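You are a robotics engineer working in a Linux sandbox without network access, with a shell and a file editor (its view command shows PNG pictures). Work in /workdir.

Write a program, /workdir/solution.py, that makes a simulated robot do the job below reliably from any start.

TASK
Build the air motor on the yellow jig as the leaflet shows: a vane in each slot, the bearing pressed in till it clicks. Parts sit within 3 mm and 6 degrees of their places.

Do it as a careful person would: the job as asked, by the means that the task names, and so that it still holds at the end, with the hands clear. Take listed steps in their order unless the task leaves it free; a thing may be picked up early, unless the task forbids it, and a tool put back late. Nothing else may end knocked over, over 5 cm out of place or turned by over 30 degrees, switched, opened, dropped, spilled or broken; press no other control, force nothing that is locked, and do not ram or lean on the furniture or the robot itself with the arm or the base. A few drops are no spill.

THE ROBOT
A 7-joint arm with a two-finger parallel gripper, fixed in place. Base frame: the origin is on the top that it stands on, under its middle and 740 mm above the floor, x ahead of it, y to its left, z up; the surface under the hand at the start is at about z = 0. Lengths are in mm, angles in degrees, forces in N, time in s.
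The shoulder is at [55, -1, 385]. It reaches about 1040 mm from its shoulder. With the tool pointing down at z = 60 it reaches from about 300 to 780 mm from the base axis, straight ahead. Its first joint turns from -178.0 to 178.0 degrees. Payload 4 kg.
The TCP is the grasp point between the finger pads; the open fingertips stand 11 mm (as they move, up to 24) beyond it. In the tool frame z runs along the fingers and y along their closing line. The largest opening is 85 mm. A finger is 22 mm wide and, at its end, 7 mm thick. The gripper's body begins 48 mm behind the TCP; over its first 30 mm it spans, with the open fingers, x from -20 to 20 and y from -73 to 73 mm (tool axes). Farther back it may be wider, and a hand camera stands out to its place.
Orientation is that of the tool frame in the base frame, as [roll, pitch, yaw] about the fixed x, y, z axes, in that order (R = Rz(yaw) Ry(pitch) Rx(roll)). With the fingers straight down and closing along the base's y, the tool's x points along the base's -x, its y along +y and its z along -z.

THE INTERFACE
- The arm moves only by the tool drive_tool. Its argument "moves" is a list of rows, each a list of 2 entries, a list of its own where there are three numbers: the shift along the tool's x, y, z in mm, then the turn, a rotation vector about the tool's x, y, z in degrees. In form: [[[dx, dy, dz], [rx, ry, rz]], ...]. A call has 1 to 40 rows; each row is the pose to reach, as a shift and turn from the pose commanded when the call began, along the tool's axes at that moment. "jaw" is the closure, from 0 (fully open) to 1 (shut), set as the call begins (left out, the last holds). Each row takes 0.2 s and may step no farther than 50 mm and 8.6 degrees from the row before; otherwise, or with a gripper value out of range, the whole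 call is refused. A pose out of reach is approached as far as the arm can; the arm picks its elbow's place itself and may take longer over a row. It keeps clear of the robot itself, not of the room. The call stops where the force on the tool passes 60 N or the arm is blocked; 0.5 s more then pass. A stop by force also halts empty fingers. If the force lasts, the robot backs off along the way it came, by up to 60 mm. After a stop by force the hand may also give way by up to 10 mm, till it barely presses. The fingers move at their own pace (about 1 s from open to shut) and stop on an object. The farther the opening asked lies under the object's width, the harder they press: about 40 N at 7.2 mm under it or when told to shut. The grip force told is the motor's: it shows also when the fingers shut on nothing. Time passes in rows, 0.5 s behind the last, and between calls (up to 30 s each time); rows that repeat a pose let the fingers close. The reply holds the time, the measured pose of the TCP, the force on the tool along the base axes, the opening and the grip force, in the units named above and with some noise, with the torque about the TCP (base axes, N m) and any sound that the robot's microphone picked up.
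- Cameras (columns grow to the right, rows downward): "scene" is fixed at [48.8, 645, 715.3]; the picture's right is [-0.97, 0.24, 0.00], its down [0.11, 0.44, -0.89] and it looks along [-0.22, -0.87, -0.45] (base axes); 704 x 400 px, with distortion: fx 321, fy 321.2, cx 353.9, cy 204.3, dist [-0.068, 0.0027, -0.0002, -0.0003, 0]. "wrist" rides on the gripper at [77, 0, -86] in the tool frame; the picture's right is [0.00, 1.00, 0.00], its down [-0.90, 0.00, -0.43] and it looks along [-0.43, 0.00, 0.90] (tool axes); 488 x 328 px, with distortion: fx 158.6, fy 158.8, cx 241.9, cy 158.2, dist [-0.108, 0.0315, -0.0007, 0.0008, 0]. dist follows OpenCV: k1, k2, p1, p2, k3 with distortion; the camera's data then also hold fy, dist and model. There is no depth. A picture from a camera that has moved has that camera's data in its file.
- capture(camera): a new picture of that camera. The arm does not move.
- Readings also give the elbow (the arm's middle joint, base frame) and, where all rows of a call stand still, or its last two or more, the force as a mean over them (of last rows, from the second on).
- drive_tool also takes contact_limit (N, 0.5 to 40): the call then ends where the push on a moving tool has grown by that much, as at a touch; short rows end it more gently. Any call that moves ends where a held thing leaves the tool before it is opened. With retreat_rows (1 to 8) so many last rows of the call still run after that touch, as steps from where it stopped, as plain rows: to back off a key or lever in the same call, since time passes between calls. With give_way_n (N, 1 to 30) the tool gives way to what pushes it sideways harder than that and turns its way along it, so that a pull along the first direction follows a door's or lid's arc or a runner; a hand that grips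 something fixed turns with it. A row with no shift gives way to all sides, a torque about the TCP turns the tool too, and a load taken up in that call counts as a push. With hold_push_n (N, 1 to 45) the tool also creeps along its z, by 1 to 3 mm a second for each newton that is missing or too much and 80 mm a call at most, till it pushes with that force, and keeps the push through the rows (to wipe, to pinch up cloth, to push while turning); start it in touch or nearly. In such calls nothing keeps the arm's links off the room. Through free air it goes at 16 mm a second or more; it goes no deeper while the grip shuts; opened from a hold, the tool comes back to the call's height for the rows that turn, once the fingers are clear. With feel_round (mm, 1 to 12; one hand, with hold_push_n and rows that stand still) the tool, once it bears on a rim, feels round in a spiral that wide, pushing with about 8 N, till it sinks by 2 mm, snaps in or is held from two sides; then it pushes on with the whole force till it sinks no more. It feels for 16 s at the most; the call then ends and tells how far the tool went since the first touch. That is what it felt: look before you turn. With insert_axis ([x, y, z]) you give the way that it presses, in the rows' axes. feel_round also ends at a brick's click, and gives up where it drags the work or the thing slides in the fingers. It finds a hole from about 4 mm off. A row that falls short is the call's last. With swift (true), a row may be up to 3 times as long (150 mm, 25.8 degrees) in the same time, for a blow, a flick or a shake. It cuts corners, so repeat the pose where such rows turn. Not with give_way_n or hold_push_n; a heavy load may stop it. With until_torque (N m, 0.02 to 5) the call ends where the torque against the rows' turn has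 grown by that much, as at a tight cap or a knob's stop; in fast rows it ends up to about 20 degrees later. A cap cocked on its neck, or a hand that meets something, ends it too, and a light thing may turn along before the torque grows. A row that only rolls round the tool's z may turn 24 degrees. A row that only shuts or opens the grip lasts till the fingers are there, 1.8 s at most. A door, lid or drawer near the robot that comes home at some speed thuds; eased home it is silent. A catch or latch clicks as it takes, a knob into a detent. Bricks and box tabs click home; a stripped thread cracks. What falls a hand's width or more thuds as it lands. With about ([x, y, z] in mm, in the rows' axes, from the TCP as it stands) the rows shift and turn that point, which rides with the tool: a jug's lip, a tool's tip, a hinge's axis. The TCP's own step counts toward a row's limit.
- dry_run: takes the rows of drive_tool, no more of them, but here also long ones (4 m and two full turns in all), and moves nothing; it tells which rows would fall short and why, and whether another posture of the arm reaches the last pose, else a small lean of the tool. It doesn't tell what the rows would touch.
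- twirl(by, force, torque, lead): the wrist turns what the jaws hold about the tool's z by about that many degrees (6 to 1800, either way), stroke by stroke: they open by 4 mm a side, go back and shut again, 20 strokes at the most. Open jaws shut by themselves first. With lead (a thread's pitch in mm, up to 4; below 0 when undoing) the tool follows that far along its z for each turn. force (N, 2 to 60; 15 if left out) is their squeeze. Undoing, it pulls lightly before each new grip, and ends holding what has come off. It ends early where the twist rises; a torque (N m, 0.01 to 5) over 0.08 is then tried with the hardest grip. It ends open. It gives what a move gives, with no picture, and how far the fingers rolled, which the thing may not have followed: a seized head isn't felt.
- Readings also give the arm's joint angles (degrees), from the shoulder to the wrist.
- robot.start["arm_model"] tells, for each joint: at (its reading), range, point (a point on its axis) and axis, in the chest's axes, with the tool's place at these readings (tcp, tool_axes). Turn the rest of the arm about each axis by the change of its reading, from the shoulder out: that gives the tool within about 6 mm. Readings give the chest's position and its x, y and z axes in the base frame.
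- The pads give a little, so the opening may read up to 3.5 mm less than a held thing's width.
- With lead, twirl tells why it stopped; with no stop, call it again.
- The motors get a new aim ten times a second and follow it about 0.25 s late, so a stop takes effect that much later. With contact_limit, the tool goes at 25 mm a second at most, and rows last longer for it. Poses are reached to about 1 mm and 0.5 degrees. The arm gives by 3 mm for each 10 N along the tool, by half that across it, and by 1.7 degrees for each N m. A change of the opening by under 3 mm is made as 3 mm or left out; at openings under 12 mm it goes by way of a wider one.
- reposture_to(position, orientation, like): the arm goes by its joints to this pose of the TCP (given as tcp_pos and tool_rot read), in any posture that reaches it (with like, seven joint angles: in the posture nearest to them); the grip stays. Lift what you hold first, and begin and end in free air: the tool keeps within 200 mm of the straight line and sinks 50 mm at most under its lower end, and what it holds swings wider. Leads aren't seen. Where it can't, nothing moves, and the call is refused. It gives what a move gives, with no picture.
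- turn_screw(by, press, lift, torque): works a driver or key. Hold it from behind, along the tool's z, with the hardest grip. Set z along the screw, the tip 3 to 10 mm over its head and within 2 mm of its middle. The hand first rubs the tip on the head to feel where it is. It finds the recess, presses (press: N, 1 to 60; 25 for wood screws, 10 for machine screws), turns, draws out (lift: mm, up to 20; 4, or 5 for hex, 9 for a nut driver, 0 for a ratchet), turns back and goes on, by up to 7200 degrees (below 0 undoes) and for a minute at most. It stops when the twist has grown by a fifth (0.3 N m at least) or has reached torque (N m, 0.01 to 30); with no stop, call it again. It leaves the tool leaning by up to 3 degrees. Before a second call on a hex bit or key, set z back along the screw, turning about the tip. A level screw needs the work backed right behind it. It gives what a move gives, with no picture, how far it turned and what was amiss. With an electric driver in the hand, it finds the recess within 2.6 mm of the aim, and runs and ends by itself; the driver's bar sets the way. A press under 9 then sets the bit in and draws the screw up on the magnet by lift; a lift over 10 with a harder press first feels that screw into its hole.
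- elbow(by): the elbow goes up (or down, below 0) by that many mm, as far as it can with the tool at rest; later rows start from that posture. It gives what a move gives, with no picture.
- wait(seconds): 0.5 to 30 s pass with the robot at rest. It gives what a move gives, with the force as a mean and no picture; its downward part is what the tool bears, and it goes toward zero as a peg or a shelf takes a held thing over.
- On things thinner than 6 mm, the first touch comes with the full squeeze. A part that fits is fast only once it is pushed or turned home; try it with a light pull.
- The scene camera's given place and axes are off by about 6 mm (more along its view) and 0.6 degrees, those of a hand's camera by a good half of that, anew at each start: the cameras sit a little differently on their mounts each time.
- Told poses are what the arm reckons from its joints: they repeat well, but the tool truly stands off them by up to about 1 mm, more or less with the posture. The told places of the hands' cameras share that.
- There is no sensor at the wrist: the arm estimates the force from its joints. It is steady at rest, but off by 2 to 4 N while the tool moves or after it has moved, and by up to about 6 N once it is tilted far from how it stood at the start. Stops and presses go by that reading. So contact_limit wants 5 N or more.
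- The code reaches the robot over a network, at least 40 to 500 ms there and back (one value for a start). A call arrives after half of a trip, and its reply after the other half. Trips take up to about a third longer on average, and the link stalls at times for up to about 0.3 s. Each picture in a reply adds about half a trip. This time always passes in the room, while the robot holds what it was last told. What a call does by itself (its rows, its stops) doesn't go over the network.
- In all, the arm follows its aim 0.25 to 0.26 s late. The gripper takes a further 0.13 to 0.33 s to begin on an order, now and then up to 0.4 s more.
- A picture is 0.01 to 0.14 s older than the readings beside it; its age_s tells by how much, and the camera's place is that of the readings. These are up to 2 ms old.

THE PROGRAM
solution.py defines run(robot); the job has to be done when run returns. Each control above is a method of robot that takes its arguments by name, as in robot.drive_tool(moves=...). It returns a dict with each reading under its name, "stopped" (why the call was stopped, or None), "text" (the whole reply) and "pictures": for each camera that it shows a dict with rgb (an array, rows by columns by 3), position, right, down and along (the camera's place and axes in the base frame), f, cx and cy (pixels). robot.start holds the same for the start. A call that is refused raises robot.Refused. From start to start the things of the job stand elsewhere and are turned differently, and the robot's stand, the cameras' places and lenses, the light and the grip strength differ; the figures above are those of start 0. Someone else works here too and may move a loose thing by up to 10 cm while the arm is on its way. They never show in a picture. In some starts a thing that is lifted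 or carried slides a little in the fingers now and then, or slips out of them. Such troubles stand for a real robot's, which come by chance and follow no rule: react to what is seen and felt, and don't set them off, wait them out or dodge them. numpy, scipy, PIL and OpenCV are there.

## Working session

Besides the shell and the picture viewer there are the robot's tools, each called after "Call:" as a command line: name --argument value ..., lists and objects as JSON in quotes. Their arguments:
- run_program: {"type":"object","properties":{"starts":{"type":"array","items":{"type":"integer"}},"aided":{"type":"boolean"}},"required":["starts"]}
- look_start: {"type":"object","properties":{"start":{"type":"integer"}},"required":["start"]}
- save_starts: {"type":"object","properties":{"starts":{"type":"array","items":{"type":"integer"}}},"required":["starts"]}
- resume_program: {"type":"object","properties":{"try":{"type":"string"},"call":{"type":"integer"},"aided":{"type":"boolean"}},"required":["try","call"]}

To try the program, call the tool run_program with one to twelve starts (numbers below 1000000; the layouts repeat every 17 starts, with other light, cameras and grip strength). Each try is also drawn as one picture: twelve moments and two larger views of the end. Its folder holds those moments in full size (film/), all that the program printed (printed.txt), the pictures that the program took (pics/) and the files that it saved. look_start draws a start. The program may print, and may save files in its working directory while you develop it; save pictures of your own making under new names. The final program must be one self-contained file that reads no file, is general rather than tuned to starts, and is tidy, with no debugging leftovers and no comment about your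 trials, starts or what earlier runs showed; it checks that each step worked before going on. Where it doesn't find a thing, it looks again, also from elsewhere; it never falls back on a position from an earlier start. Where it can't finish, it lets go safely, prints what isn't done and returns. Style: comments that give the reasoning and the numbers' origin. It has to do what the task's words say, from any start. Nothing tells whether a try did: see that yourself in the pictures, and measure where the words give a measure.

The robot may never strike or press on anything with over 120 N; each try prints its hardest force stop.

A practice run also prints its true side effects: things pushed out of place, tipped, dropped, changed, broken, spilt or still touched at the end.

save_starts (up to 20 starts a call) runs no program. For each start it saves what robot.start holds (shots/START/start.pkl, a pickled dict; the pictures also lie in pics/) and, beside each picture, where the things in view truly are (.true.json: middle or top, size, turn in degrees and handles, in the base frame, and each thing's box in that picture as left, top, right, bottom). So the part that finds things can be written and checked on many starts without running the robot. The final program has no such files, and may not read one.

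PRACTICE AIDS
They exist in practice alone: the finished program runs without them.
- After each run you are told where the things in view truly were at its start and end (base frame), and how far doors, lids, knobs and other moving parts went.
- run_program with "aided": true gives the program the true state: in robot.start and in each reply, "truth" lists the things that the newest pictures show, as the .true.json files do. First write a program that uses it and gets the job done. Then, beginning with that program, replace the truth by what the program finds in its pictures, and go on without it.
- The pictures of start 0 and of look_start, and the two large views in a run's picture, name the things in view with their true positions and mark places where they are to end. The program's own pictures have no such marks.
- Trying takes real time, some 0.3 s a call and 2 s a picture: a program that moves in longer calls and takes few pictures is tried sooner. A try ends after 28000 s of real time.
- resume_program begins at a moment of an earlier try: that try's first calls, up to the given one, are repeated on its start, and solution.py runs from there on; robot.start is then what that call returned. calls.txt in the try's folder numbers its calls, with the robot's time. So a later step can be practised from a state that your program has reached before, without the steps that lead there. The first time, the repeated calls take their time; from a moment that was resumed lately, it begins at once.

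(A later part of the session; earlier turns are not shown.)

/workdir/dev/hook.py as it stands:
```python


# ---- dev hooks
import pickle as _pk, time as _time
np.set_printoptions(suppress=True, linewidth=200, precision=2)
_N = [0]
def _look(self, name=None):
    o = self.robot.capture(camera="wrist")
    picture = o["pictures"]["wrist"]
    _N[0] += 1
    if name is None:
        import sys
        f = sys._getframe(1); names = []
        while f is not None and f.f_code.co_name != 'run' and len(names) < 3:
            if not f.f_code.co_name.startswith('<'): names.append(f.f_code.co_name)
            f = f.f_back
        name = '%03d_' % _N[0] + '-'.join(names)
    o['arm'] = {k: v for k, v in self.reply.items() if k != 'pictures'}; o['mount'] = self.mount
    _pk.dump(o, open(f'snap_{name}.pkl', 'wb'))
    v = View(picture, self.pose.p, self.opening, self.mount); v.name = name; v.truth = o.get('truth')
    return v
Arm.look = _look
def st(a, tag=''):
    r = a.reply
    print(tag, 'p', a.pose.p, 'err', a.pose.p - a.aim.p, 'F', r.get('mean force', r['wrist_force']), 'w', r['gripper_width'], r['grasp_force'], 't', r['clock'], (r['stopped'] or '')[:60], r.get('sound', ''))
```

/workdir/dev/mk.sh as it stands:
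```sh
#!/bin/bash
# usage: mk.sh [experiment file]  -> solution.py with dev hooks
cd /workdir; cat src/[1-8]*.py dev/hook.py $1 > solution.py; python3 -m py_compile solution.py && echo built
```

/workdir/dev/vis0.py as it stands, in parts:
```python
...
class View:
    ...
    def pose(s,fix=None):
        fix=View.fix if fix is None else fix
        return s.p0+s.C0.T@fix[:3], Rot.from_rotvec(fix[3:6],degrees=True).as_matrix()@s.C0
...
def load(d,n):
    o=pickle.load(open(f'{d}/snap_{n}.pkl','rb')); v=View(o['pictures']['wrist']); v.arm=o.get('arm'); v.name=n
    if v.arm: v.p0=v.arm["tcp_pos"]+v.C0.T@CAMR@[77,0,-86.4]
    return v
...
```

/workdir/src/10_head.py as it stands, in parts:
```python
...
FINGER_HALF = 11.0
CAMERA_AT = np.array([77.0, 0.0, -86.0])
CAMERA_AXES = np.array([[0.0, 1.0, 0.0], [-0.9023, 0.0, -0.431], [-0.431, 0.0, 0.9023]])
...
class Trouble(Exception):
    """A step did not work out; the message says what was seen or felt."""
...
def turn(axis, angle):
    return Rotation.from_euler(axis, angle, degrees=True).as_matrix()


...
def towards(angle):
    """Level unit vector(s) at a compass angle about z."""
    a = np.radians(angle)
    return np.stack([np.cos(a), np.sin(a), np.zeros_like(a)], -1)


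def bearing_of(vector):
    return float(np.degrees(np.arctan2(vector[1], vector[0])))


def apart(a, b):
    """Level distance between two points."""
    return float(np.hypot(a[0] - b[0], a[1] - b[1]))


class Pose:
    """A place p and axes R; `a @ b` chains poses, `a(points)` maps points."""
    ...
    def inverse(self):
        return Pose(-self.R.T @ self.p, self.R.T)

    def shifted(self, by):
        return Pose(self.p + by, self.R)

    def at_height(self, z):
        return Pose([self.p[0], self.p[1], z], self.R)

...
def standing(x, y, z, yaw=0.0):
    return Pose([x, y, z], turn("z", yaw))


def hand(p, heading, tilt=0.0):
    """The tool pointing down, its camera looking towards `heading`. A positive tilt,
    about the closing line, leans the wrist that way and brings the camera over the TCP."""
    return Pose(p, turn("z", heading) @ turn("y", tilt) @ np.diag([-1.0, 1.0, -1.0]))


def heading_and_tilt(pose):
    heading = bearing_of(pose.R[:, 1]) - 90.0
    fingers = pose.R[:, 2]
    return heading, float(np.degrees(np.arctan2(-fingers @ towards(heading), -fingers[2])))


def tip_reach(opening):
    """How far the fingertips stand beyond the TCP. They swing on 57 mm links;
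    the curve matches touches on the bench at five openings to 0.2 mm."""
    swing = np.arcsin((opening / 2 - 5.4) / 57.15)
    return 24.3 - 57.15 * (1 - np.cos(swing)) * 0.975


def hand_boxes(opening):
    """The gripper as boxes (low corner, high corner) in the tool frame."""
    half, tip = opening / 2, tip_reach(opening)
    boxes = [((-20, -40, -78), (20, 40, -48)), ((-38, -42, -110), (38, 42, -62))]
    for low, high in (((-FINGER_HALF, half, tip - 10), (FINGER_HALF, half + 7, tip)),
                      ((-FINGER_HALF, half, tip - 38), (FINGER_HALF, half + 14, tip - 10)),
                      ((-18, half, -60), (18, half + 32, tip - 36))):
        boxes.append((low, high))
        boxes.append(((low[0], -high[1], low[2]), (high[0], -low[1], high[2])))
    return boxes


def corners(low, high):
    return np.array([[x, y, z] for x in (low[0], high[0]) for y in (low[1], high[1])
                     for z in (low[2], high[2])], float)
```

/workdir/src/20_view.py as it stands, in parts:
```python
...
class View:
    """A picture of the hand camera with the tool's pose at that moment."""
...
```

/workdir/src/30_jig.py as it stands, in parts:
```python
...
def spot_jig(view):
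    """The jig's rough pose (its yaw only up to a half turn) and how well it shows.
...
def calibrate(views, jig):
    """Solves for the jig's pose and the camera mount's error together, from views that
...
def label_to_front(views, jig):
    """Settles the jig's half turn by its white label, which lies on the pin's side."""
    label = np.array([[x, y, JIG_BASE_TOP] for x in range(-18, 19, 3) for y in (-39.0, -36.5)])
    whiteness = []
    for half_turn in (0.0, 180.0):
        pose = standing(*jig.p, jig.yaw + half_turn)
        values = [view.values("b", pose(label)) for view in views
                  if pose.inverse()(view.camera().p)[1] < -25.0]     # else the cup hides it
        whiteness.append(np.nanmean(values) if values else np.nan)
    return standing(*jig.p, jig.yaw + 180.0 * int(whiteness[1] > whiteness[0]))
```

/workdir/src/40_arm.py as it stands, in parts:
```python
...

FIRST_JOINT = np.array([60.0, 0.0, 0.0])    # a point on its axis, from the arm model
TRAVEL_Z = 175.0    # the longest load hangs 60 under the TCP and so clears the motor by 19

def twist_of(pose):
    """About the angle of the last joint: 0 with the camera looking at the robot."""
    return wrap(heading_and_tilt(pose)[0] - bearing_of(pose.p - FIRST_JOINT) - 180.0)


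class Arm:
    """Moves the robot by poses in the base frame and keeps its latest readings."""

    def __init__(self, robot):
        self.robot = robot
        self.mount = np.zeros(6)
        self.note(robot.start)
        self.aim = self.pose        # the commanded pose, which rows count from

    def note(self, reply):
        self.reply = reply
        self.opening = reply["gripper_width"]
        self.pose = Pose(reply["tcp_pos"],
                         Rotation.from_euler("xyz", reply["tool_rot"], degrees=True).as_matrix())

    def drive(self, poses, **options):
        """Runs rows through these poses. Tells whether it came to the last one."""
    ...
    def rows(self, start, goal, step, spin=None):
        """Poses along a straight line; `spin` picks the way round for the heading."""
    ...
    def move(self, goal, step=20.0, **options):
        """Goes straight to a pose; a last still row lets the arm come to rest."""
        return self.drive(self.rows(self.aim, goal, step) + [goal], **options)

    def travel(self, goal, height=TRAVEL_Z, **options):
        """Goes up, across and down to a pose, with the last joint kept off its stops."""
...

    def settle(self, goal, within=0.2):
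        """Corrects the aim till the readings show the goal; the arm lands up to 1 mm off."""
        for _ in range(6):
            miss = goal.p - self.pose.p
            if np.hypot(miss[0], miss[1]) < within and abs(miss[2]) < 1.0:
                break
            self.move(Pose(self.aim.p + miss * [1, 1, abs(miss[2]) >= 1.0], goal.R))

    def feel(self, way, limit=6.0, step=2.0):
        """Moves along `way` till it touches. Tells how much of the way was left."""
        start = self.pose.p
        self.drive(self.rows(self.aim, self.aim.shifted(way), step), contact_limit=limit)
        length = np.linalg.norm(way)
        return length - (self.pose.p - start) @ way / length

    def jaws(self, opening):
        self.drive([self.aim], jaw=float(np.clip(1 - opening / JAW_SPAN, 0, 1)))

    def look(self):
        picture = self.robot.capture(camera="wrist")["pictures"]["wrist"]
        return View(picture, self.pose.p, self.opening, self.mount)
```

View /workdir/dev/m.png

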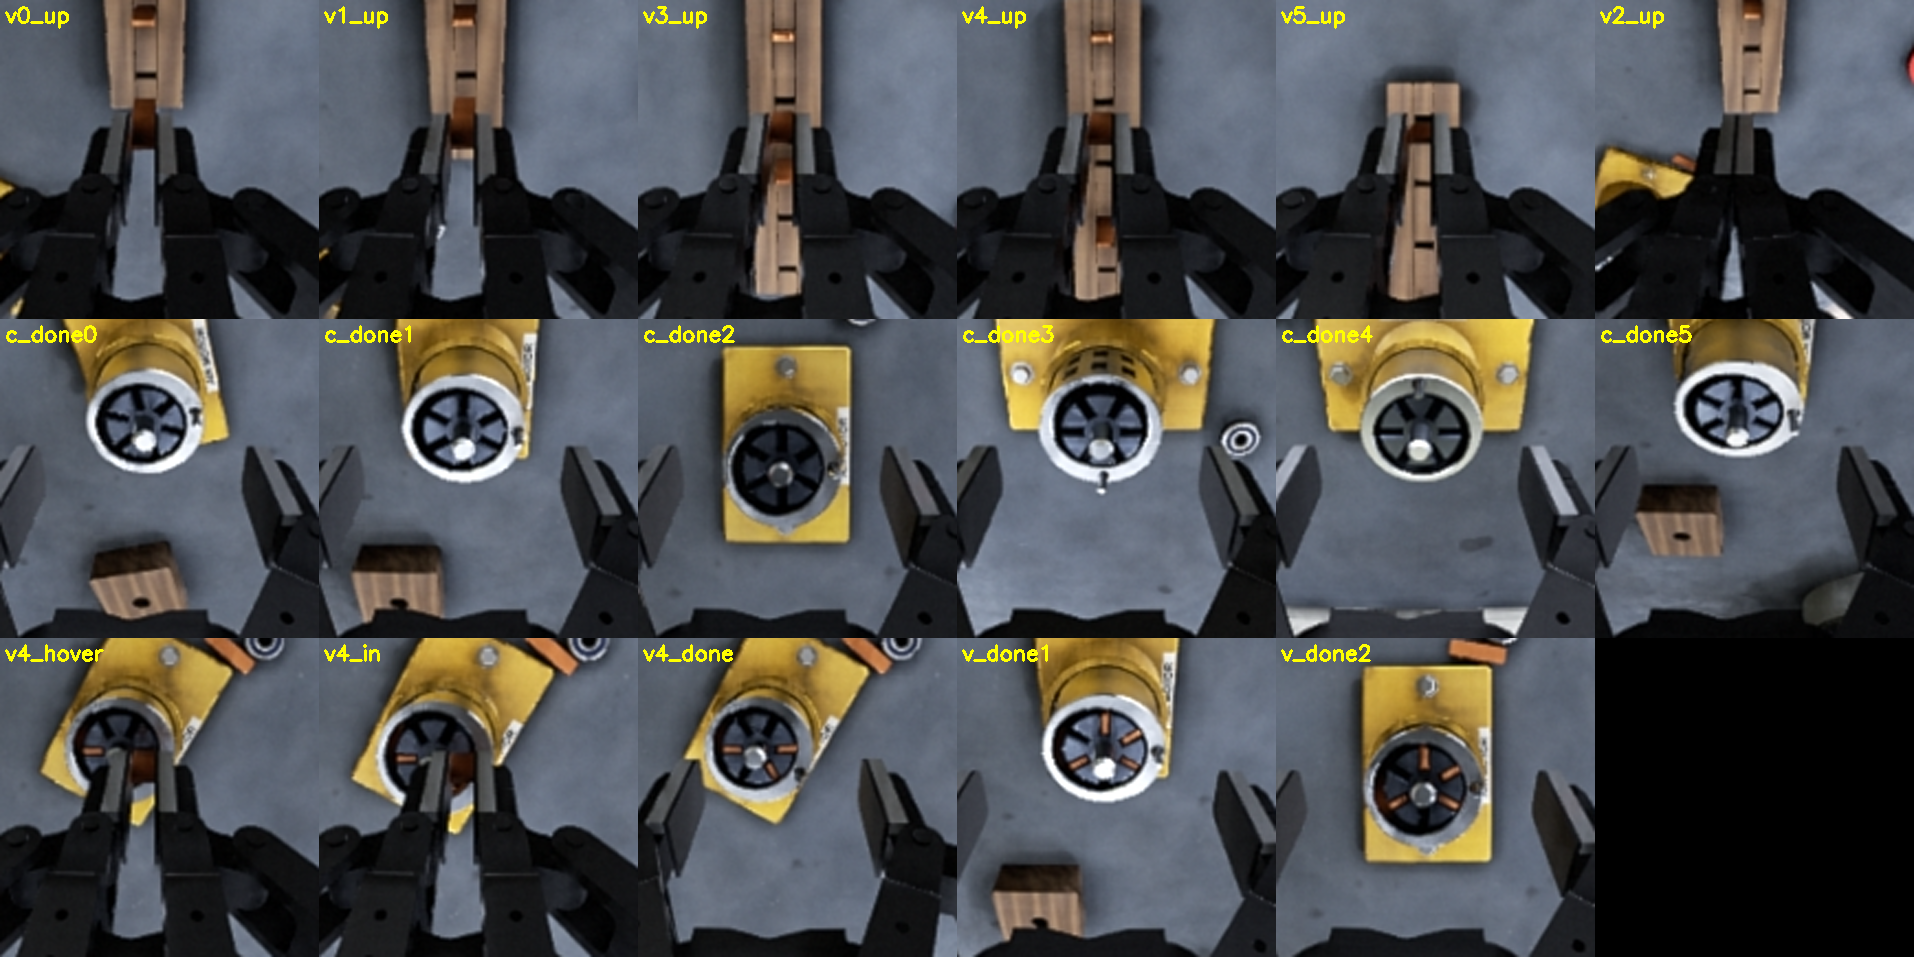

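```bash
cd /workdir; tail -3 runs/008_start1/calls.txt | cut -c1-150
cat > dev/e3.py <<'EOF'
def grip_pose(part, tip_z, width, heading, tilt=0.0):
    """fingertips' middle at tip_z over the part's origin"""
    h = hand((0, 0, 0), heading, tilt)
    return Pose(part([0, 0, tip_z]) - h.R[:, 2] * tip_reach(width), h.R)
def tail(a): print([l for l in a.reply['text'].split('\n') if not l.split(':')[0] in ('clock','tcp_pos','tool_rot','wrist_force','mean force','ft_torque','gripper_width','grasp_force','joint angles','elbow','chest position','chest axes','stops so far') and 'joints allow' not in l], [k for k in a.reply if k not in ('clock','tcp_pos','tool_rot','wrist_force','mean force','ft_torque','gripper_width','grasp_force','joint angles','elbow','chest position','chest axes','text','stopped','pictures','truth')])
def run(robot):
    a = Arm(robot); a.mount = np.array([0.26, 5.44, -6.13, -0.27, -0.34, -0.14])
    J = standing(452.4, -183.9, 0, -45)
    plate = standing(541.95, -484.25, 0, 125.4)
    g = grip_pose(plate, 8, 32.8, 215.4)
    a.travel(g.shifted([0, 0, 40]), jaw=1 - 44 / 85); a.look('p_over')
    a.move(g); a.settle(g); st(a, 'settled'); a.look('p_at')
    a.jaws(0); st(a, 'shut'); a.look('p_shut')
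    held = a.pose.inverse() @ plate
    a.move(a.aim.shifted([0, 0, 40])); a.look('p_up')
    goal = J.at_height(99) @ held.inverse()
    a.travel(goal.shifted([0, 0, 10])); st(a, 'over'); tail(a)
    a.move(goal); a.settle(goal); st(a, 'settled'); a.look('p_hover')
    left = a.feel(np.array([0, 0, -22.0])); st(a, f'left {left:.1f}'); a.look('p_in')
    if left > 5:
        a.note(robot.drive_tool(moves=[[[0,0,0],[0,0,0]]]*2, hold_push_n=8, feel_round=2)); a.aim = a.pose; st(a, 'felt'); tail(a)
    a.jaws(44); a.move(a.aim.shifted([0, 0, 30]), jaw=0.2); a.look('p_done')
    b = standing(483.05, -285.05, 0, 0)
    g = grip_pose(b, 3.5, 26, 225)
    g = grip_pose(b, 3.5, 26, 135)
    a.travel(g.shifted([0, 0, 40]), jaw=1 - 36 / 85); a.look('b_over')
    a.move(g); a.settle(g); st(a, 'settled'); a.look('b_at')
    a.jaws(0); st(a, 'shut'); a.look('b_shut')
    held = a.pose.inverse() @ b
    a.move(a.aim.shifted([0, 0, 40])); a.look('b_up')
    goal = J.at_height(99) @ held.inverse()
    a.travel(goal.shifted([0, 0, 10])); st(a, 'over'); tail(a)
    a.move(goal); a.settle(goal); st(a, 'settled'); a.look('b_hover')
    left = a.feel(np.array([0, 0, -9.0]), step=1); st(a, f'left {left:.1f}'); a.look('b_in')
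    a.jaws(36); a.move(a.aim.shifted([0, 0, 15])); a.look('b_set')
    a.jaws(12.5); st(a)
    goal = hand(J([0, 0, 106 + tip_reach(12.5)]), 135); a.move(goal); a.settle(goal)
    left = a.feel(np.array([0, 0, -11.0]), step=1); st(a, f'touch {left:.1f}'); tail(a)
    for k in range(14):
        a.note(robot.drive_tool(moves=[[[0,0,2.0],[0,0,0]]]*3)); st(a, 'tip %.1f' % (a.pose.p[2] - tip_reach(12.5))); tail(a)
        if a.reply['stopped'] or abs(a.reply['mean force'][2]) > 48: break
    a.note(robot.drive_tool(moves=[[[0,0,-40.0],[0,0,0]]]*2)); a.aim = a.pose; a.jaws(70); a.look('b_done')
    a.travel(hand(J([0, 0, 125]), 135, 25), 125); a.look('b_done2')
    a.travel(hand(J([0, 0, 125]), 135, -20), 125); a.look('b_done3')
EOF
dev/mk.sh dev/e3.py
```

```text
220 249.0 s capture
221 251.0 s drive_tool
222 251.0 s capture
built
```

Call:
resume_program --try "008_start1" --call 169 --aided true

```text
start 1: the program ran to its end; ended at 295 s after 85 calls; force stops 1, the hardest at 75 N; side effects: none; picture: runs/009_start1/film.png
truly, at the start (base frame, mm): slotted rotor middle [381.0, -291.0, 38.0], turned -26.0 degrees; motor cylinder middle [483.0, 52.0, 19.0], turned -14.0 degrees; fibre vane middle [565.0, -343.0, 25.0], turned 73.0 degrees; fibre vane middle [599.0, -354.0, 25.0], turned 73.0 degrees; fibre vane middle [634.0, -364.0, 25.0], turned 73.0 degrees; fibre vane middle [668.0, -374.0, 25.0], turned 73.0 degrees; fibre vane middle [703.0, -384.0, 25.0], turned 73.0 degrees; fibre vane middle [737.0, -395.0, 25.0], turned 73.0 degrees; end plate middle [542.0, -484.0, 8.0], turned 125.0 degrees; rotor bearing middle [483.0, -285.0, 4.0], turned -175.0 degrees; leaflet middle [755.0, 3.0, 133.0], turned -45.0 degrees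; rotor block middle [354.0, 0.0, 15.0], turned -45.0 degrees
truly, at the end (base frame, mm): slotted rotor middle [250.0, -334.0, 18.0], turned -63.0 degrees; motor cylinder middle [452.0, -184.0, 61.0], turned -44.0 degrees; fibre vane middle [503.0, -263.0, 2.0], turned 54.0 degrees; end plate middle [452.0, -184.0, 88.0], turned -44.0 degrees; rotor bearing middle [452.0, -184.0, 92.0], turned 141.0 degrees; rotor block middle [354.0, 0.0, 15.0], turned -45.0 degrees; vane rack middle [651.0, -369.0, 10.0], turned -17.0 degrees; leaflet middle [755.0, 3.0, 133.0], turned -45.0 degrees
8, 0.0, 4.7] w 25.6 44.2 t 258.4  
 p [ 451.5 -184.1  132.3] err [-0.55  0.3   0.1 ] F [0.37, 0.26, -0.5] w 12.8 0.1 t 262.6  
touch 1.6 p [ 453.5 -183.6  120.9] err [0. 0. 0.] F [0.2, -0.2, 2.4] w 12.8 0.1 t 273.6 stopped in row 12: the force on the tool changed by as much  
["stopped in row 12: the force on the tool changed by as much as was asked; the commanded pose now lies on the row's line, as far along as the tool got"] ["joints allow a turn about the tool's z of", 'stops so far', 'stopped in row 12']
tip 96.6 p [ 454.  -184.   120.9] err [ 0.5 -0.4  0. ] F [0.24, -0.03, 5.64] w 12.8 0.7 t 274.7  
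[] ["joints allow a turn about the tool's z of", 'stops so far']
tip 96.6 p [ 454.1 -183.9  120.9] err [ 0.6 -0.3  0. ] F [-0.51, -0.25, 9.91] w 12.8 0.1 t 275.9  
[] ["joints allow a turn about the tool's z of", 'stops so far']
tip 96.5 p [ 454.1 -183.9  120.8] err [ 0.6 -0.3 -0.1] F [-0.78, 1.27, 14.12] w 12.8 0.7 t 277.0  
[] ["joints allow a turn about the tool's z of", 'stops so far']
tip 96.5 p [ 454.1 -183.9  120.8] err [ 0.6 -0.3 -0.1] F [-1.8, 1.79, 18.49] w 12.8 0.5 t 278.1  
[] ["joints allow a turn about the tool's z of", 'stops so far']
tip 96.4 p [ 454.1 -183.9  120.7] err [ 0.6 -0.3 -0.2] F [-2.97, 2.28, 22.77] w 12.8 0.9 t 279.3  
[] ["joints allow a turn about the tool's z of", 'stops so far']
tip 96.4 p [ 454.1 -183.9  120.7] err [ 0.6 -0.3 -0.2] F [-4.04, 2.74, 26.95] w 12.8 0.2 t 280.4  
[] ["joints allow a turn about the tool's z of", 'stops so far']
tip 96.3 p [ 454.1 -183.9  120.6] err [ 0.6 -0.3 -0.3] F [-5.2, 3.26, 31.35] w 12.8 0.4 t 281.6  
[] ["joints allow a turn about the tool's z of", 'stops so far']
tip 95.3 p [ 453.9 -183.6  119.6] err [ 0.4  0.  -1.3] F [-5.88, 3.82, 34.09] w 12.8 0.6 t 282.7  
['heard: snap'] ["joints allow a turn about the tool's z of", 'heard', 'stops so far']
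tip 95.3 p [ 453.9 -183.6  119.6] err [ 0.4  0.  -1.3] F [-6.8, 4.22, 38.02] w 13.2 1.2 t 283.9  
[] ["joints allow a turn about the tool's z of", 'stops so far']
tip 95.3 p [ 454.  -183.6  119.6] err [ 0.5  0.  -1.3] F [-7.83, 4.65, 42.11] w 13.2 1.7 t 285.0  
[] ["joints allow a turn about the tool's z of", 'stops so far']
tip 95.3 p [ 454.  -183.5  119.6] err [ 0.5  0.1 -1.3] F [-8.94, 5.19, 46.58] w 13.2 1.8 t 286.2  
[] ["joints allow a turn about the tool's z of", 'stops so far']
tip 95.2 p [ 454.1 -183.5  119.5] err [ 0.6  0.1 -1.4] F [-9.98, 5.63, 50.65] w 13.7 2.4 t 287.3  
[] ["joints allow a turn about the tool's z of", 'stops so far']
```

```bash
cd /workdir; head -14 runs/009_start1/printed.txt | cut -c1-220; sed -n '1,25p;78,84p' runs/009_start1/calls.txt | tr '\n' ';'; echo; sed -n '1,25p' runs/007_start1/calls.txt | tr '\n' ';'
```

```text
settled p [ 542.  -484.7   31.6] err [-0.95 -0.75  0.34] F [-0.1, -0.4, -0.4] w 44.3 0.1 t 208.4  
shut p [ 542.  -484.8   31.7] err [-0.95 -0.85  0.44] F [0.05, -0.51, -0.39] w 32.8 43.2 t 210.3  
over p [ 451.7 -183.6  140.2] err [-0.56 -0.23 -0.5 ] F [1.2, -0.3, 0.3] w 32.8 43.4 t 219.1  
[] ["joints allow a turn about the tool's z of", 'stops so far']
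settled p [ 452.3 -183.6  130.8] err [-0.71 -0.54  0.1 ] F [0.8, 1.1, 0.1] w 32.8 44.2 t 225.8  
left 3.3 p [ 453.2 -183.5  112.1] err [0. 0. 0.] F [1.3, -0.7, 0.9] w 32.8 44.0 t 229.0 stopped in row 12: the force on the tool changed by as much  
settled p [ 482.6 -285.5   27.1] err [-1.15 -0.35 -0.21] F [1.3, -0.3, -0.5] w 35.7 0.2 t 243.0  
shut p [ 482.6 -285.5   27.2] err [-1.15 -0.35 -0.11] F [1.38, -0.4, -0.33] w 25.6 43.8 t 244.4  
over p [ 451.6 -183.7  136.1] err [-0.16  0.2  -0.1 ] F [0.5, 0.9, -0.2] w 25.6 43.5 t 249.1  
[] ["joints allow a turn about the tool's z of", 'stops so far']
settled p [ 452.2 -184.1  126.2] err [ 0.15  0.3  -0.  ] F [0.7, 0.0, -0.2] w 25.6 43.7 t 255.7  
left 2.0 p [ 452.1 -184.1  119.2] err [0.05 0.3  2.  ] F [-0.8, 0.0, 4.7] w 25.6 44.2 t 258.4  
 p [ 451.5 -184.1  132.3] err [-0.55  0.3   0.1 ] F [0.37, 0.26, -0.5] w 12.8 0.1 t 262.6  
touch 1.6 p [ 453.5 -183.6  120.9] err [0. 0. 0.] F [0.2, -0.2, 2.4] w 12.8 0.1 t 273.6 stopped in row 12: the force on the tool changed by as much  
1 4.6 s drive_tool;2 7.3 s drive_tool;3 10.1 s drive_tool;4 10.1 s capture;5 11.7 s drive_tool;6 12.6 s drive_tool;7 12.7 s capture;8 14.8 s drive_tool;9 14.8 s capture;10 16.2 s drive_tool;11 16.3 s capture;12 19.3 s drive_tool;13 19.3 s capture;14 20.5 s drive_tool;15 21.4 s drive_tool;16 22.5 s drive_tool;17 23.5 s drive_tool;18 24.4 s drive_tool;19 25.4 s drive_tool;20 26.3 s drive_tool;21 26.4 s capture;22 27.6 s drive_tool;23 27.6 s capture;24 34.5 s drive_tool;25 35.6 s drive_tool;78 100.1 s capture;79 101.5 s drive_tool;80 101.6 s capture;81 103.8 s drive_tool;82 105.1 s drive_tool;83 106.1 s drive_tool;84 107.0 s drive_tool;
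1 4.6 s drive_tool;2 7.3 s drive_tool;3 10.1 s drive_tool;4 10.1 s capture;5 11.7 s drive_tool;6 12.6 s drive_tool;7 12.7 s capture;8 14.8 s drive_tool;9 14.8 s capture;10 16.2 s drive_tool;11 16.3 s capture;12 19.3 s drive_tool;13 19.3 s capture;14 20.5 s drive_tool;15 21.4 s drive_tool;16 22.5 s drive_tool;17 23.5 s drive_tool;18 24.4 s drive_tool;19 25.4 s drive_tool;20 26.3 s drive_tool;21 26.4 s capture;22 27.6 s drive_tool;23 27.6 s capture;24 34.5 s drive_tool;25 35.6 s drive_tool;
```

View /workdir/runs/009_start1/film.png

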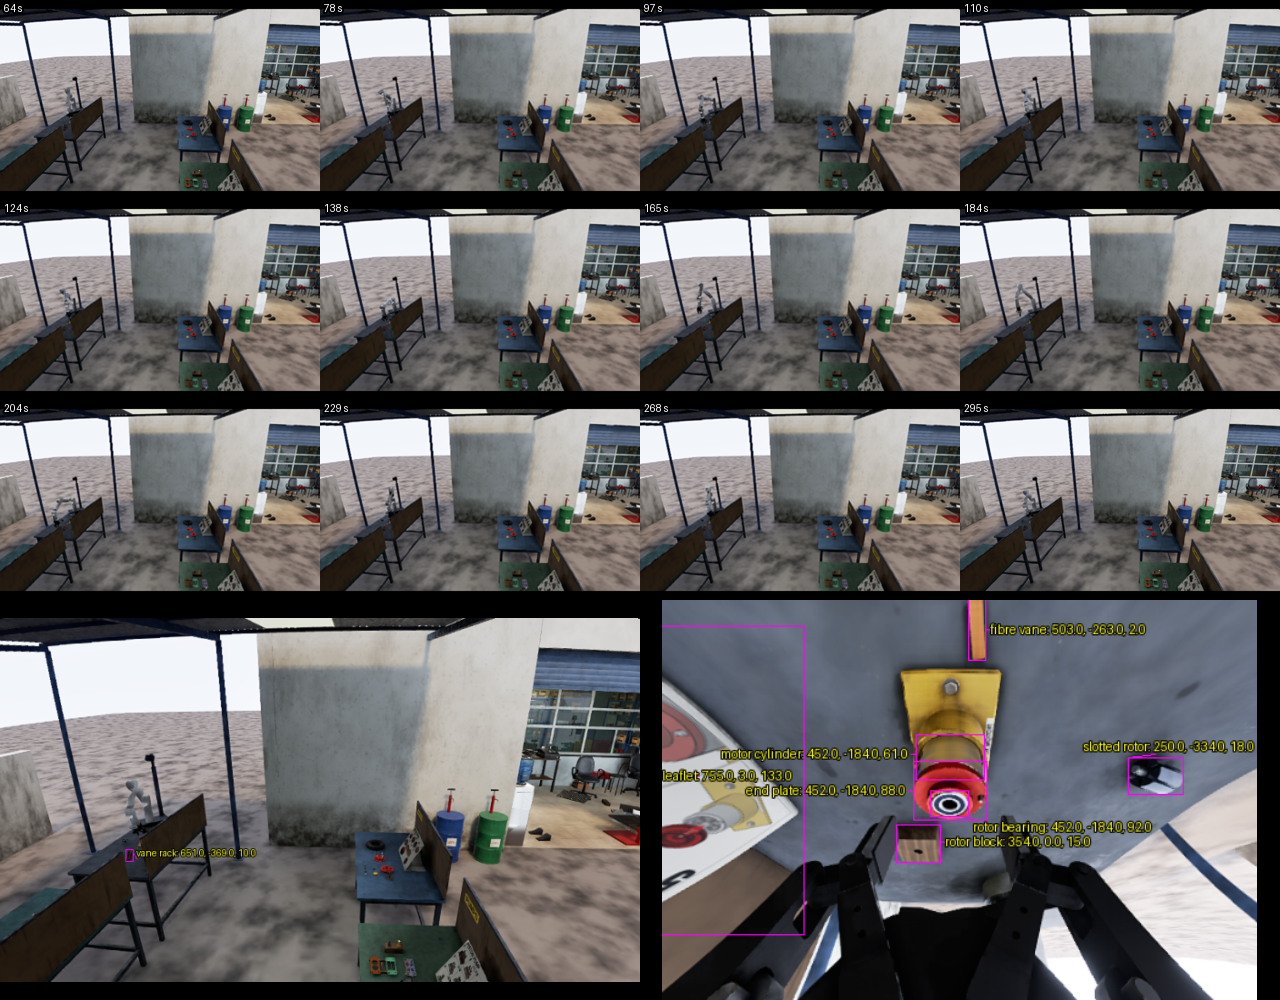

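```bash
cd /workdir; cat > dev/e4.py <<'EOF'
def run(robot):
    a = Arm(robot)
    for P, h, t in (([452, -184, 150], 135, 0), ([600, -354, 150], 163, 15), ([300, -200, 150], 60, 0)):
        g = hand(P, h, t)
        a.travel(g)
        for name, up, step, kw in (('10/2', 10, 2, {}), ('10/5', 10, 5, {}), ('4/4', 4, 4.1, {}), ('10/2 cl', 10, 2, dict(contact_limit=8))):
            E = []
            for k in range(5):
                a.drive([g.shifted([0, 0, up])] * 2 + a.rows(g.shifted([0, 0, up]), g, step) + [g], **kw); E.append(a.pose.p - g.p)
            print(name, np.round(np.array(E), 1).tolist())
        off = np.zeros(3); E = []
        for k in range(7):
            q = g.shifted(off)
            a.drive([q.shifted([0, 0, 6])] * 2 + a.rows(q.shifted([0, 0, 6]), q, 2) + [q]); e = a.pose.p - g.p; E.append(e); off = off - e * [.8, .8, 0]
        print('corrected', np.round(np.array(E), 1).tolist())
        E = []
        for k in range(12):
            q = g.shifted([0, 0, -1.5 * k]); a.drive([q]); E.append(a.pose.p - q.p)
        print('descent', np.round(np.array(E), 1).tolist())
        E = []
        for k in range(12):
            q = g.shifted([.3 * k, 0, 0]); a.drive([q]); E.append(a.pose.p - g.p)
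        print('creep x', np.round(np.array(E), 1).tolist())
EOF
dev/mk.sh dev/e4.py
```

```text
built
```

Call:
run_program --starts '[1]' --aided true

```text
start 1: the program ran to its end; ended at 229 s after 157 calls; force stops 0; side effects: none; picture: runs/010_start1/film.png
truly, at the start (base frame, mm): slotted rotor middle [381.0, -291.0, 38.0], turned -26.0 degrees; motor cylinder middle [483.0, 52.0, 19.0], turned -14.0 degrees; fibre vane middle [565.0, -343.0, 25.0], turned 73.0 degrees; fibre vane middle [599.0, -354.0, 25.0], turned 73.0 degrees; fibre vane middle [634.0, -364.0, 25.0], turned 73.0 degrees; fibre vane middle [668.0, -374.0, 25.0], turned 73.0 degrees; fibre vane middle [703.0, -384.0, 25.0], turned 73.0 degrees; fibre vane middle [737.0, -395.0, 25.0], turned 73.0 degrees; end plate middle [542.0, -484.0, 8.0], turned 125.0 degrees; rotor bearing middle [483.0, -285.0, 4.0], turned -175.0 degrees; leaflet middle [755.0, 3.0, 133.0], turned -45.0 degrees; rotor block middle [354.0, 0.0, 15.0], turned -45.0 degrees
truly, at the end (base frame, mm): slotted rotor middle [381.0, -291.0, 38.0], turned -26.0 degrees; motor cylinder middle [483.0, 52.0, 19.0], turned -14.0 degrees; fibre vane middle [565.0, -343.0, 25.0], turned 73.0 degrees; fibre vane middle [599.0, -354.0, 25.0], turned 73.0 degrees; fibre vane middle [634.0, -364.0, 25.0], turned 73.0 degrees; fibre vane middle [668.0, -374.0, 25.0], turned 73.0 degrees; end plate middle [542.0, -484.0, 8.0], turned 125.0 degrees; rotor bearing middle [483.0, -285.0, 4.0], turned -175.0 degrees; rotor block middle [354.0, 0.0, 15.0], turned -45.0 degrees; vane rack middle [651.0, -369.0, 10.0], turned -17.0 degrees
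, [0.1, 0.4, 0.0], [-0.2, 0.3, 0.3], [0.1, -0.1, -0.4], [0.2, -0.1, 0.2], [-0.2, 0.0, 0.1]]
descent [[-0.2, 0.1, 0.2], [0.0, -0.1, -0.2], [-0.1, 0.2, 0.0], [-0.2, 0.0, 0.3], [-0.3, 0.0, -0.1], [-0.2, -0.1, 0.2], [-0.5, 0.0, 0.2], [0.1, 0.0, 0.6], [-0.1, -0.1, -0.5], [-0.2, -0.1, 0.1], [-0.1, 0.1, 0.7], [-0.2, 0.0, -0.1]]
creep x [[-0.2, -0.2, 0.4], [-0.1, -0.1, 0.0], [-0.1, -0.1, 0.0], [-0.1, -0.1, 0.0], [1.2, -0.2, 0.0], [1.2, -0.3, 0.0], [1.2, -0.3, 0.0], [1.2, -0.3, 0.0], [1.2, -0.3, 0.0], [2.8, 0.0, 0.1], [2.7, 0.0, 0.0], [2.7, 0.0, 0.1]]
10/2 [[-0.5, 0.1, -0.2], [-0.7, 0.1, -0.1], [-0.4, -0.3, -0.3], [-0.6, -0.3, -0.3], [-0.4, -0.5, 0.4]]
10/5 [[-0.4, -0.5, 0.5], [-0.3, -0.2, 0.1], [-0.3, -0.3, 0.3], [-0.1, 0.3, 0.0], [-0.5, 0.2, -0.1]]
4/4 [[-0.6, 0.2, 0.1], [-0.8, -0.2, 0.2], [-0.5, -0.4, 0.3], [-0.1, 0.3, 0.0], [0.0, 0.2, -0.1]]
10/2 cl [[0.0, 0.3, -0.1], [-0.1, 0.7, 0.0], [-0.3, 0.0, -0.1], [-0.4, 0.3, 0.1], [0.1, 0.1, 0.2]]
corrected [[-0.3, 0.3, -0.3], [-0.1, 0.2, -0.3], [-0.2, 0.3, -0.1], [0.1, -0.5, -0.1], [-0.3, -0.5, 0.4], [0.9, 0.5, -0.3], [-0.6, -0.7, -0.2]]
descent [[0.1, 0.2, 0.0], [-0.1, 0.2, 0.4], [0.1, 0.3, 0.2], [0.1, 0.7, -0.1], [-0.2, 0.3, 0.1], [-0.2, 0.4, 0.6], [-0.3, 0.6, -0.2], [-0.2, 0.4, 0.1], [-0.5, 0.6, 0.6], [-0.5, 0.9, 0.8], [-0.8, 1.0, 0.1], [-0.7, 0.3, 0.5]]
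creep x [[-0.9, -0.2, 0.5], [-0.8, 0.1, 0.5], [0.7, 0.5, 0.4], [0.5, 0.5, 0.3], [0.5, 0.4, 0.4], [0.5, 0.4, 0.4], [1.3, -0.2, 0.7], [2.1, 0.3, 0.4], [2.0, 0.3, 0.4], [2.0, 0.3, 0.4], [2.8, -0.2, 0.6], [3.6, 0.6, 0.4]]
10/2 [[0.1, 0.1, 0.2], [-0.2, 0.2, 0.3], [-0.1, 0.2, -0.1], [0.0, 0.1, 0.5], [0.0, 0.2, 0.2]]
10/5 [[0.2, 0.1, 0.2], [-0.2, 0.4, -0.2], [-0.2, 0.2, 0.2], [-0.2, 0.2, 0.2], [-0.2, 0.1, 0.4]]
4/4 [[-0.2, 0.2, 0.6], [-0.4, 0.3, 0.2], [-0.5, 0.5, -0.1], [-0.5, 0.5, 0.2], [-0.7, 0.6, -0.1]]
10/2 cl [[-0.2, 0.3, 0.2], [-0.1, 0.1, 0.4], [0.0, 0.1, -0.1], [-0.1, 0.3, 0.4], [-0.1, -0.1, 0.3]]
corrected [[-0.1, -0.1, 0.2], [-0.6, 0.4, 0.4], [0.8, -0.3, 0.4], [-0.8, 0.9, 0.3], [0.1, -0.8, -0.2], [0.2, 0.0, 0.6], [0.0, 0.2, 0.4]]
descent [[0.1, 0.1, 0.6], [0.0, 0.1, 0.8], [-0.2, 0.3, 0.0], [0.0, 0.3, 0.4], [-0.1, 0.3, -0.3], [-0.2, 0.3, 0.1], [-0.3, 0.4, 0.6], [-0.5, 0.6, 0.2], [-0.4, 0.6, 0.6], [-0.1, 0.4, 0.7], [-0.1, 0.2, 0.1], [-0.3, 0.3, 0.3]]
creep x [[-0.6, 0.2, 0.5], [-0.1, -0.1, 0.7], [-0.1, -0.1, 0.6], [1.4, 0.2, 0.7], [1.3, 0.2, 0.6], [1.3, 0.1, 0.6], [1.3, 0.2, 0.6], [2.6, 0.2, 0.6], [2.6, 0.2, 0.6], [2.6, 0.2, 0.6], [2.6, 0.2, 0.6], [3.4, -0.4, 0.6]]
```

```bash
cd /workdir; head -14 runs/010_start1/printed.txt | sed 's/, /,/g'
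```

```text
10/2 [[-0.3,-0.1,0.0],[-0.1,-0.2,-0.2],[-0.2,-0.2,0.3],[-0.4,-0.1,0.3],[-0.1,-0.1,-0.4]]
10/5 [[-0.1,-0.1,0.1],[0.1,-0.2,-0.2],[-0.3,-0.1,-0.1],[-0.5,-0.3,-0.2],[-0.7,0.2,0.3]]
4/4 [[-0.2,-0.2,-0.2],[-0.2,-0.3,0.2],[-0.3,-0.3,0.1],[-0.4,-0.3,0.3],[-0.2,-0.3,0.5]]
10/2 cl [[-0.1,-0.4,-0.2],[-0.2,-0.3,0.1],[0.3,-0.2,-0.1],[0.3,-0.2,0.3],[0.1,-0.2,-0.1]]
corrected [[-0.1,-0.2,-0.1],[-0.1,-0.2,0.3],[0.1,0.4,0.0],[-0.2,0.3,0.3],[0.1,-0.1,-0.4],[0.2,-0.1,0.2],[-0.2,0.0,0.1]]
descent [[-0.2,0.1,0.2],[0.0,-0.1,-0.2],[-0.1,0.2,0.0],[-0.2,0.0,0.3],[-0.3,0.0,-0.1],[-0.2,-0.1,0.2],[-0.5,0.0,0.2],[0.1,0.0,0.6],[-0.1,-0.1,-0.5],[-0.2,-0.1,0.1],[-0.1,0.1,0.7],[-0.2,0.0,-0.1]]
creep x [[-0.2,-0.2,0.4],[-0.1,-0.1,0.0],[-0.1,-0.1,0.0],[-0.1,-0.1,0.0],[1.2,-0.2,0.0],[1.2,-0.3,0.0],[1.2,-0.3,0.0],[1.2,-0.3,0.0],[1.2,-0.3,0.0],[2.8,0.0,0.1],[2.7,0.0,0.0],[2.7,0.0,0.1]]
10/2 [[-0.5,0.1,-0.2],[-0.7,0.1,-0.1],[-0.4,-0.3,-0.3],[-0.6,-0.3,-0.3],[-0.4,-0.5,0.4]]
10/5 [[-0.4,-0.5,0.5],[-0.3,-0.2,0.1],[-0.3,-0.3,0.3],[-0.1,0.3,0.0],[-0.5,0.2,-0.1]]
4/4 [[-0.6,0.2,0.1],[-0.8,-0.2,0.2],[-0.5,-0.4,0.3],[-0.1,0.3,0.0],[0.0,0.2,-0.1]]
10/2 cl [[0.0,0.3,-0.1],[-0.1,0.7,0.0],[-0.3,0.0,-0.1],[-0.4,0.3,0.1],[0.1,0.1,0.2]]
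corrected [[-0.3,0.3,-0.3],[-0.1,0.2,-0.3],[-0.2,0.3,-0.1],[0.1,-0.5,-0.1],[-0.3,-0.5,0.4],[0.9,0.5,-0.3],[-0.6,-0.7,-0.2]]
descent [[0.1,0.2,0.0],[-0.1,0.2,0.4],[0.1,0.3,0.2],[0.1,0.7,-0.1],[-0.2,0.3,0.1],[-0.2,0.4,0.6],[-0.3,0.6,-0.2],[-0.2,0.4,0.1],[-0.5,0.6,0.6],[-0.5,0.9,0.8],[-0.8,1.0,0.1],[-0.7,0.3,0.5]]
creep x [[-0.9,-0.2,0.5],[-0.8,0.1,0.5],[0.7,0.5,0.4],[0.5,0.5,0.3],[0.5,0.4,0.4],[0.5,0.4,0.4],[1.3,-0.2,0.7],[2.1,0.3,0.4],[2.0,0.3,0.4],[2.0,0.3,0.4],[2.8,-0.2,0.6],[3.6,0.6,0.4]]
```

```bash
cd /workdir; python3 - <<'EOF'
import pickle,json,glob,numpy as np
o=pickle.load(open('shots/1/start.pkl','rb')); m=o['arm_model']; print(json.dumps(m)[:1500])
for s in range(17):
    o=pickle.load(open(f'shots/{s}/start.pkl','rb')); 
    j=o['arm_model']['joints'] if 'joints' in o['arm_model'] else None
    print(s,o['tcp_pos'],o['chest position'],o['joint angles'][6], j[1]['point'] if j else '')
EOF
```

```text
{"at": [-36.08, 48.78, -69.95, 83.14, 45.89, 79.78, 144.71], "range": [[-175.0, 175.0], [-126.0, 126.0], [-175.0, 175.0], [2.0, 145.0], [-175.0, 175.0], [-117.0, 117.0], [-175.0, 175.0]], "point": [[60.0, 0.0, -128.3], [56.8, -4.3, 0.0], [181.0, -102.7, 138.7], [307.0, -191.8, 281.8], [472.5, -69.1, 249.3], [557.4, -8.7, 230.5], [557.3, -8.6, 63.1]], "axis": [[0.0, 0.0, 1.0], [0.5889, 0.8082, 0.0], [-0.6079, 0.443, -0.6589], [-0.2984, 0.6416, 0.7066], [-0.8031, -0.5688, 0.1773], [-0.578, 0.816, 0.0], [0.0, 0.0, 1.0]], "slides": [false, false, false, false, false, false, false], "tcp": [557.3, -8.6, -79.0], "tool_axes": [[-1.0, -0.0003, 0.0], [-0.0003, 1.0, 0.0], [0.0, 0.0, -1.0]]}
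0 [171.4, -501.1, 294.4] [0.0, 0.0, 384.9] -102.6 
1 [557.5, -8.5, 305.7] [0.2, -0.1, 384.8] 144.7 
2 [419.7, -327.8, 359.2] [0.1, 0.0, 384.9] -135.1 
3 [142.0, -437.5, 331.0] [-0.0, 0.0, 384.6] -98.5 
4 [525.5, 162.9, 304.8] [0.1, -0.1, 384.8] 139.3 
5 [562.1, -32.6, 353.8] [0.2, -0.0, 384.7] -155.8 
6 [475.0, -203.1, 382.2] [-0.2, 0.1, 384.8] -143.2 
7 [455.7, -310.6, 308.8] [-0.1, 0.0, 384.7] -135.4 
8 [259.0, -412.3, 344.1] [-0.1, 0.0, 384.8] -113.5 
9 [189.8, -418.3, 325.9] [0.1, 0.0, 384.7] -105.5 
10 [515.6, -170.5, 282.9] [-0.1, 0.1, 384.8] -139.8 
11 [500.1, 269.6, 309.2] [0.1, -0.1, 384.9] 136.9 
12 [438.9, -319.0, 385.9] [-0.1, -0.2, 384.9] -134.6 
13 [532.0, -110.7, 372.0] [-0.0, 0.2, 384.9] -146.1 
14 [367.7, -380.5, 330.3] [-0.2, 0.0, 384.8] -127.0 
15 [483.0, 248.5, 353.9] [0.0, -0.0, 384.7] 140.4 
16 [536.9, -83.6, 353.6] [-0.2, 0.1, 384.9] -148.4 
```

```bash
cd /workdir; python3 - <<'EOF'
import re
s=open('src/40_arm.py').read()
a=s.index('    def settle('); b=s.index('    def feel(')
s=s[:a]+s[b:]
s=s.replace('''FIRST_JOINT = np.array([60.0, 0.0, 0.0])    # a point on its axis, from the arm model
''','''SHOULDER = np.array([60.0, 0.0, 385.0])     # from the arm model, as are the lengths below
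''').replace('FIRST_JOINT','SHOULDER')
s=s.replace('''class Arm:''','''def within_reach(pose):
    """The wrist, 310 behind the TCP, gets from 243 to 735 from the shoulder, and the last
    joint to 175 degrees. The margins leave the elbow some play."""
    stretch = np.linalg.norm(pose([0.0, 0.0, -310.0]) - SHOULDER)
    return 265.0 < stretch < 718.0 and abs(twist_of(pose)) < 145.0


def viewpoint(point, distance, twist, tilt, ahead=0.0):
    """The tool's pose that has a point at this distance from the camera, `ahead` degrees
    past the picture's middle towards the fingers."""
    heading = bearing_of(point - SHOULDER) + 180.0 + twist
    axes = hand((0, 0, 0), heading, tilt).R
    ray = turn("y", -ahead) @ CAMERA_AXES[2]
    return Pose(point - axes @ (CAMERA_AT + distance * ray), axes)


class Arm:''')
open('src/40_arm.py','w').write(s)

s=open('src/10_head.py').read()
a=s.index('def hand_boxes'); b=s.index('def corners')
s=s[:a]+'''def hand_boxes(opening):
    """The gripper as boxes (low corner, high corner) in the tool frame."""
    half, tip = opening / 2, tip_reach(opening)
    boxes = [((-20, -40, -78), (20, 40, -48)), ((-38, -42, -110), (38, 42, -72))]
    for low, high in (((-FINGER_HALF, half, tip - 10), (FINGER_HALF, half + 7, tip)),
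                      ((-FINGER_HALF, half, tip - 38), (FINGER_HALF, half + 14, tip - 10)),
                      ((-18, half, -60), (18, half + 32, tip - 36))):
        boxes.append((low, high))
        boxes.append(((low[0], -high[1], low[2]), (high[0], -low[1], high[2])))
    return boxes


'''+s[b:]
open('src/10_head.py','w').write(s)

s=open('src/30_jig.py').read()
a=s.index('    whiteness = []')
s=s[:a]+'''    whiteness = []
    for half_turn in (0.0, 180.0):
        pose = standing(*jig.p, jig.yaw + half_turn)
        values = np.ravel([view.values("b", pose(label)) for view in views])
        # The cup hides the label in some views, so only the brighter values count.
        whiteness.append(np.nanpercentile(values, 80))
    return standing(*jig.p, jig.yaw + 180.0 * int(whiteness[1] > whiteness[0]))
'''
open('src/30_jig.py','w').write(s)
EOF
cat > src/50_setup.py <<'EOF'


# ---------------------------------------------------------------- getting one's bearings

def search_jig(arm):
    """The jig's rough pose: from the first picture, else from a sweep round the robot.
    The sweep keeps the starting height and stays near the robot, where there is room."""
    start = arm.robot.start
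    jig, strength = spot_jig(View(start["pictures"]["wrist"], arm.pose.p, arm.opening, arm.mount))
    azimuth, height = bearing_of(arm.pose.p - SHOULDER), max(arm.pose.p[2], 300.0)
    side = -np.sign(azimuth) or 1.0
    for swing in (25, 0, 50, -25, 75, -50, 100, 125):
        if strength > 6.0:      # the jig scores about 8, other yellow things under 4
            return jig
        place = SHOULDER + 400.0 * towards(azimuth + side * swing)
        twist = 90.0 * np.sign(arm.reply["joint angles"][6])     # the picture's width lies outward
        arm.travel(hand(place, azimuth + side * swing + 180.0 + twist).at_height(height), height)
        jig, strength = spot_jig(arm.look())
    raise Trouble("the yellow jig is not to be seen")


def measure_jig(arm, rough):
    """Calibrates the camera on the jig and gives the jig's pose. Looks from all round, near
    and far, straight and aslant, keep the mount's shift and its turn apart."""
    arm.travel(hand(rough([0, 0, 0]), heading_and_tilt(arm.pose)[0]).at_height(arm.pose.p[2]))
    side = np.sign(arm.reply["joint angles"][6])
    views = []
    for twist, distance, tilt, ahead in ((135, 270, 0, -15), (135, 205, 20, 0), (90, 205, 0, -25),
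                                         (45, 205, 0, 5), (0, 210, -15, -5), (-45, 260, 0, -30),
                                         (-90, 205, 20, 0), (-135, 205, 0, 5)):
        pose = viewpoint(rough([0, 0, 30]), distance, side * twist, tilt, ahead)
        if within_reach(pose) and arm.travel(pose.at_height(max(pose.p[2], 125.0)), 125.0):
            views.append(arm.look())
    if len(views) < 4:
        raise Trouble("the arm can't look at the jig from enough sides")
    jig, arm.mount, share = calibrate(views, rough)
    if share < 0.6:
        raise Trouble("the pictures of the jig don't agree")
    return label_to_front(views, jig)


def look_down_on(arm, point, distance):
    """A picture from about straight above a point, or from the nearest place within reach."""
    outward = towards(bearing_of(point - SHOULDER))
    for shift in sorted(range(-300, 301, 30), key=abs):
        for tilt, ahead in ((15, -10), (25, 0), (0, -20), (-10, -25)):
            pose = viewpoint(point + shift * outward, distance, 0.0, tilt, ahead)
            if within_reach(pose) and apart(pose.p, SHOULDER) > 260.0:
                arm.travel(pose)
                return arm.look()
    raise Trouble("the arm can't look at the bench")


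def survey(arm, jig):
    """Pictures of the bench round the jig, close enough to show the bearing 15 pixels wide."""
    spots = [(-220, 60), (-220, -170), (-20, -170), (-20, 80), (180, 80), (180, -170),
             (360, -150), (360, 80)]
    return [look_down_on(arm, jig([x, y, 0.0]), 280.0) for x, y in spots]
EOF
cat > dev/e5.py <<'EOF'
def run(robot):
    a = Arm(robot)
    rough = search_jig(a)
    jig = measure_jig(a, rough)
    print('jig', jig.p, round(jig.yaw, 2), 'mount', a.mount)
    _pk.dump((jig.p, jig.yaw, a.mount), open('jig.pkl', 'wb'))
    views = survey(a, jig)
    T = {}
    for v in views:
        for t in v.truth or []:
            if t['name'] != 'fibre vane': T[t['name']] = t
    for name, key in (('slotted rotor', 'R'), ('motor cylinder', 'C'), ('end plate', 'E'), ('rotor bearing', 'B'), ('vane rack', 'V')):
        if name not in T: print('not seen', name); continue
        t = T[name]; top = t['foot_top_z'][1] if key != 'V' else 44
        pts = [np.array([*t['centre'][:2], top], float)]
        if key == 'V': pts = [pts[0] + d * towards(t['yaw']) for d in (-54, 54)]
        n = 0
        for p in pts:
            for tws, tilts, ahead in (((0, 30, -30), (0, -10, 10, -20, 20, 30), 3), ((50, -50, 25, 0), (20, 10, 30, 0, -10, -20), -8)):
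                for tw, tilt in [(x, y) for y in tilts for x in tws]:
                    pose = viewpoint(p, 170, tw, tilt, ahead)
                    pose = pose.at_height(max(pose.p[2], 118 if apart(p, jig.p) < 130 else 100))
                    if within_reach(pose):
                        if not a.travel(pose): st(a, 'short ' + key)
                        a.look(f'{key}{n}'); n += 1; break
    if abs(jig.p[0] - 452) < 2:
        print(robot.dry_run(moves=[[[0,0,-20],[0,0,0]], [[0,900,0],[0,0,0]]]))
EOF
dev/mk.sh dev/e5.py; python3 - <<'EOF'
exec(open('dev/dv.py').read())
p=np.array([450.,-180,30])
for a in ((135, 270, 0, -15), (135, 205, 20, 0), (90, 205, 0, -25),(45, 205, 0, 5), (0, 210, -15, -5), (-45, 260, 0, -30),(-90, 205, 20, 0), (-135, 205, 0, 5)):
    q=viewpoint(p,a[1],a[0],a[2],a[3]); print(a,(q.p-p*[1,1,0]).round(),within_reach(q),twist_of(q))
EOF
```

```text
built
(135, 270, 0, -15) [ 10. -26. 209.] True 137.49277712003845
(135, 205, 20, 0) [  8. -22. 127.] True 137.10505807871328
(90, 205, 0, -25) [-31. -68. 149.] True 99.9167904467161
(45, 205, 0, 5) [ 25.   9. 121.] True 42.55108426017682
(0, 210, -15, -5) [ 23. -11. 138.] True 0.0
(-45, 260, 0, -30) [-34.  91. 203.] True -55.79198679945972
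(-90, 205, 20, 0) [ 10.  21. 127.] True -93.08899714463516
(-135, 205, 0, 5) [-25.  -9. 121.] True -132.32234158587517
```

```bash
cd /workdir; python3 - <<'EOF'
s=open('src/50_setup.py').read()
s=s.replace('''    arm.travel(hand(rough([0, 0, 0]), heading_and_tilt(arm.pose)[0]).at_height(arm.pose.p[2]))
''','')
s=s.replace('''        if within_reach(pose) and arm.travel(pose.at_height(max(pose.p[2], 125.0)), 125.0):
''','''        height = 125.0 if views else arm.aim.p[2]       # the way here may lead over the leaflet
        if within_reach(pose) and arm.travel(pose.at_height(max(pose.p[2], 125.0)), height):
''')
open('src/50_setup.py','w').write(s)
EOF
dev/mk.sh dev/e5.py
```

```text
built
```

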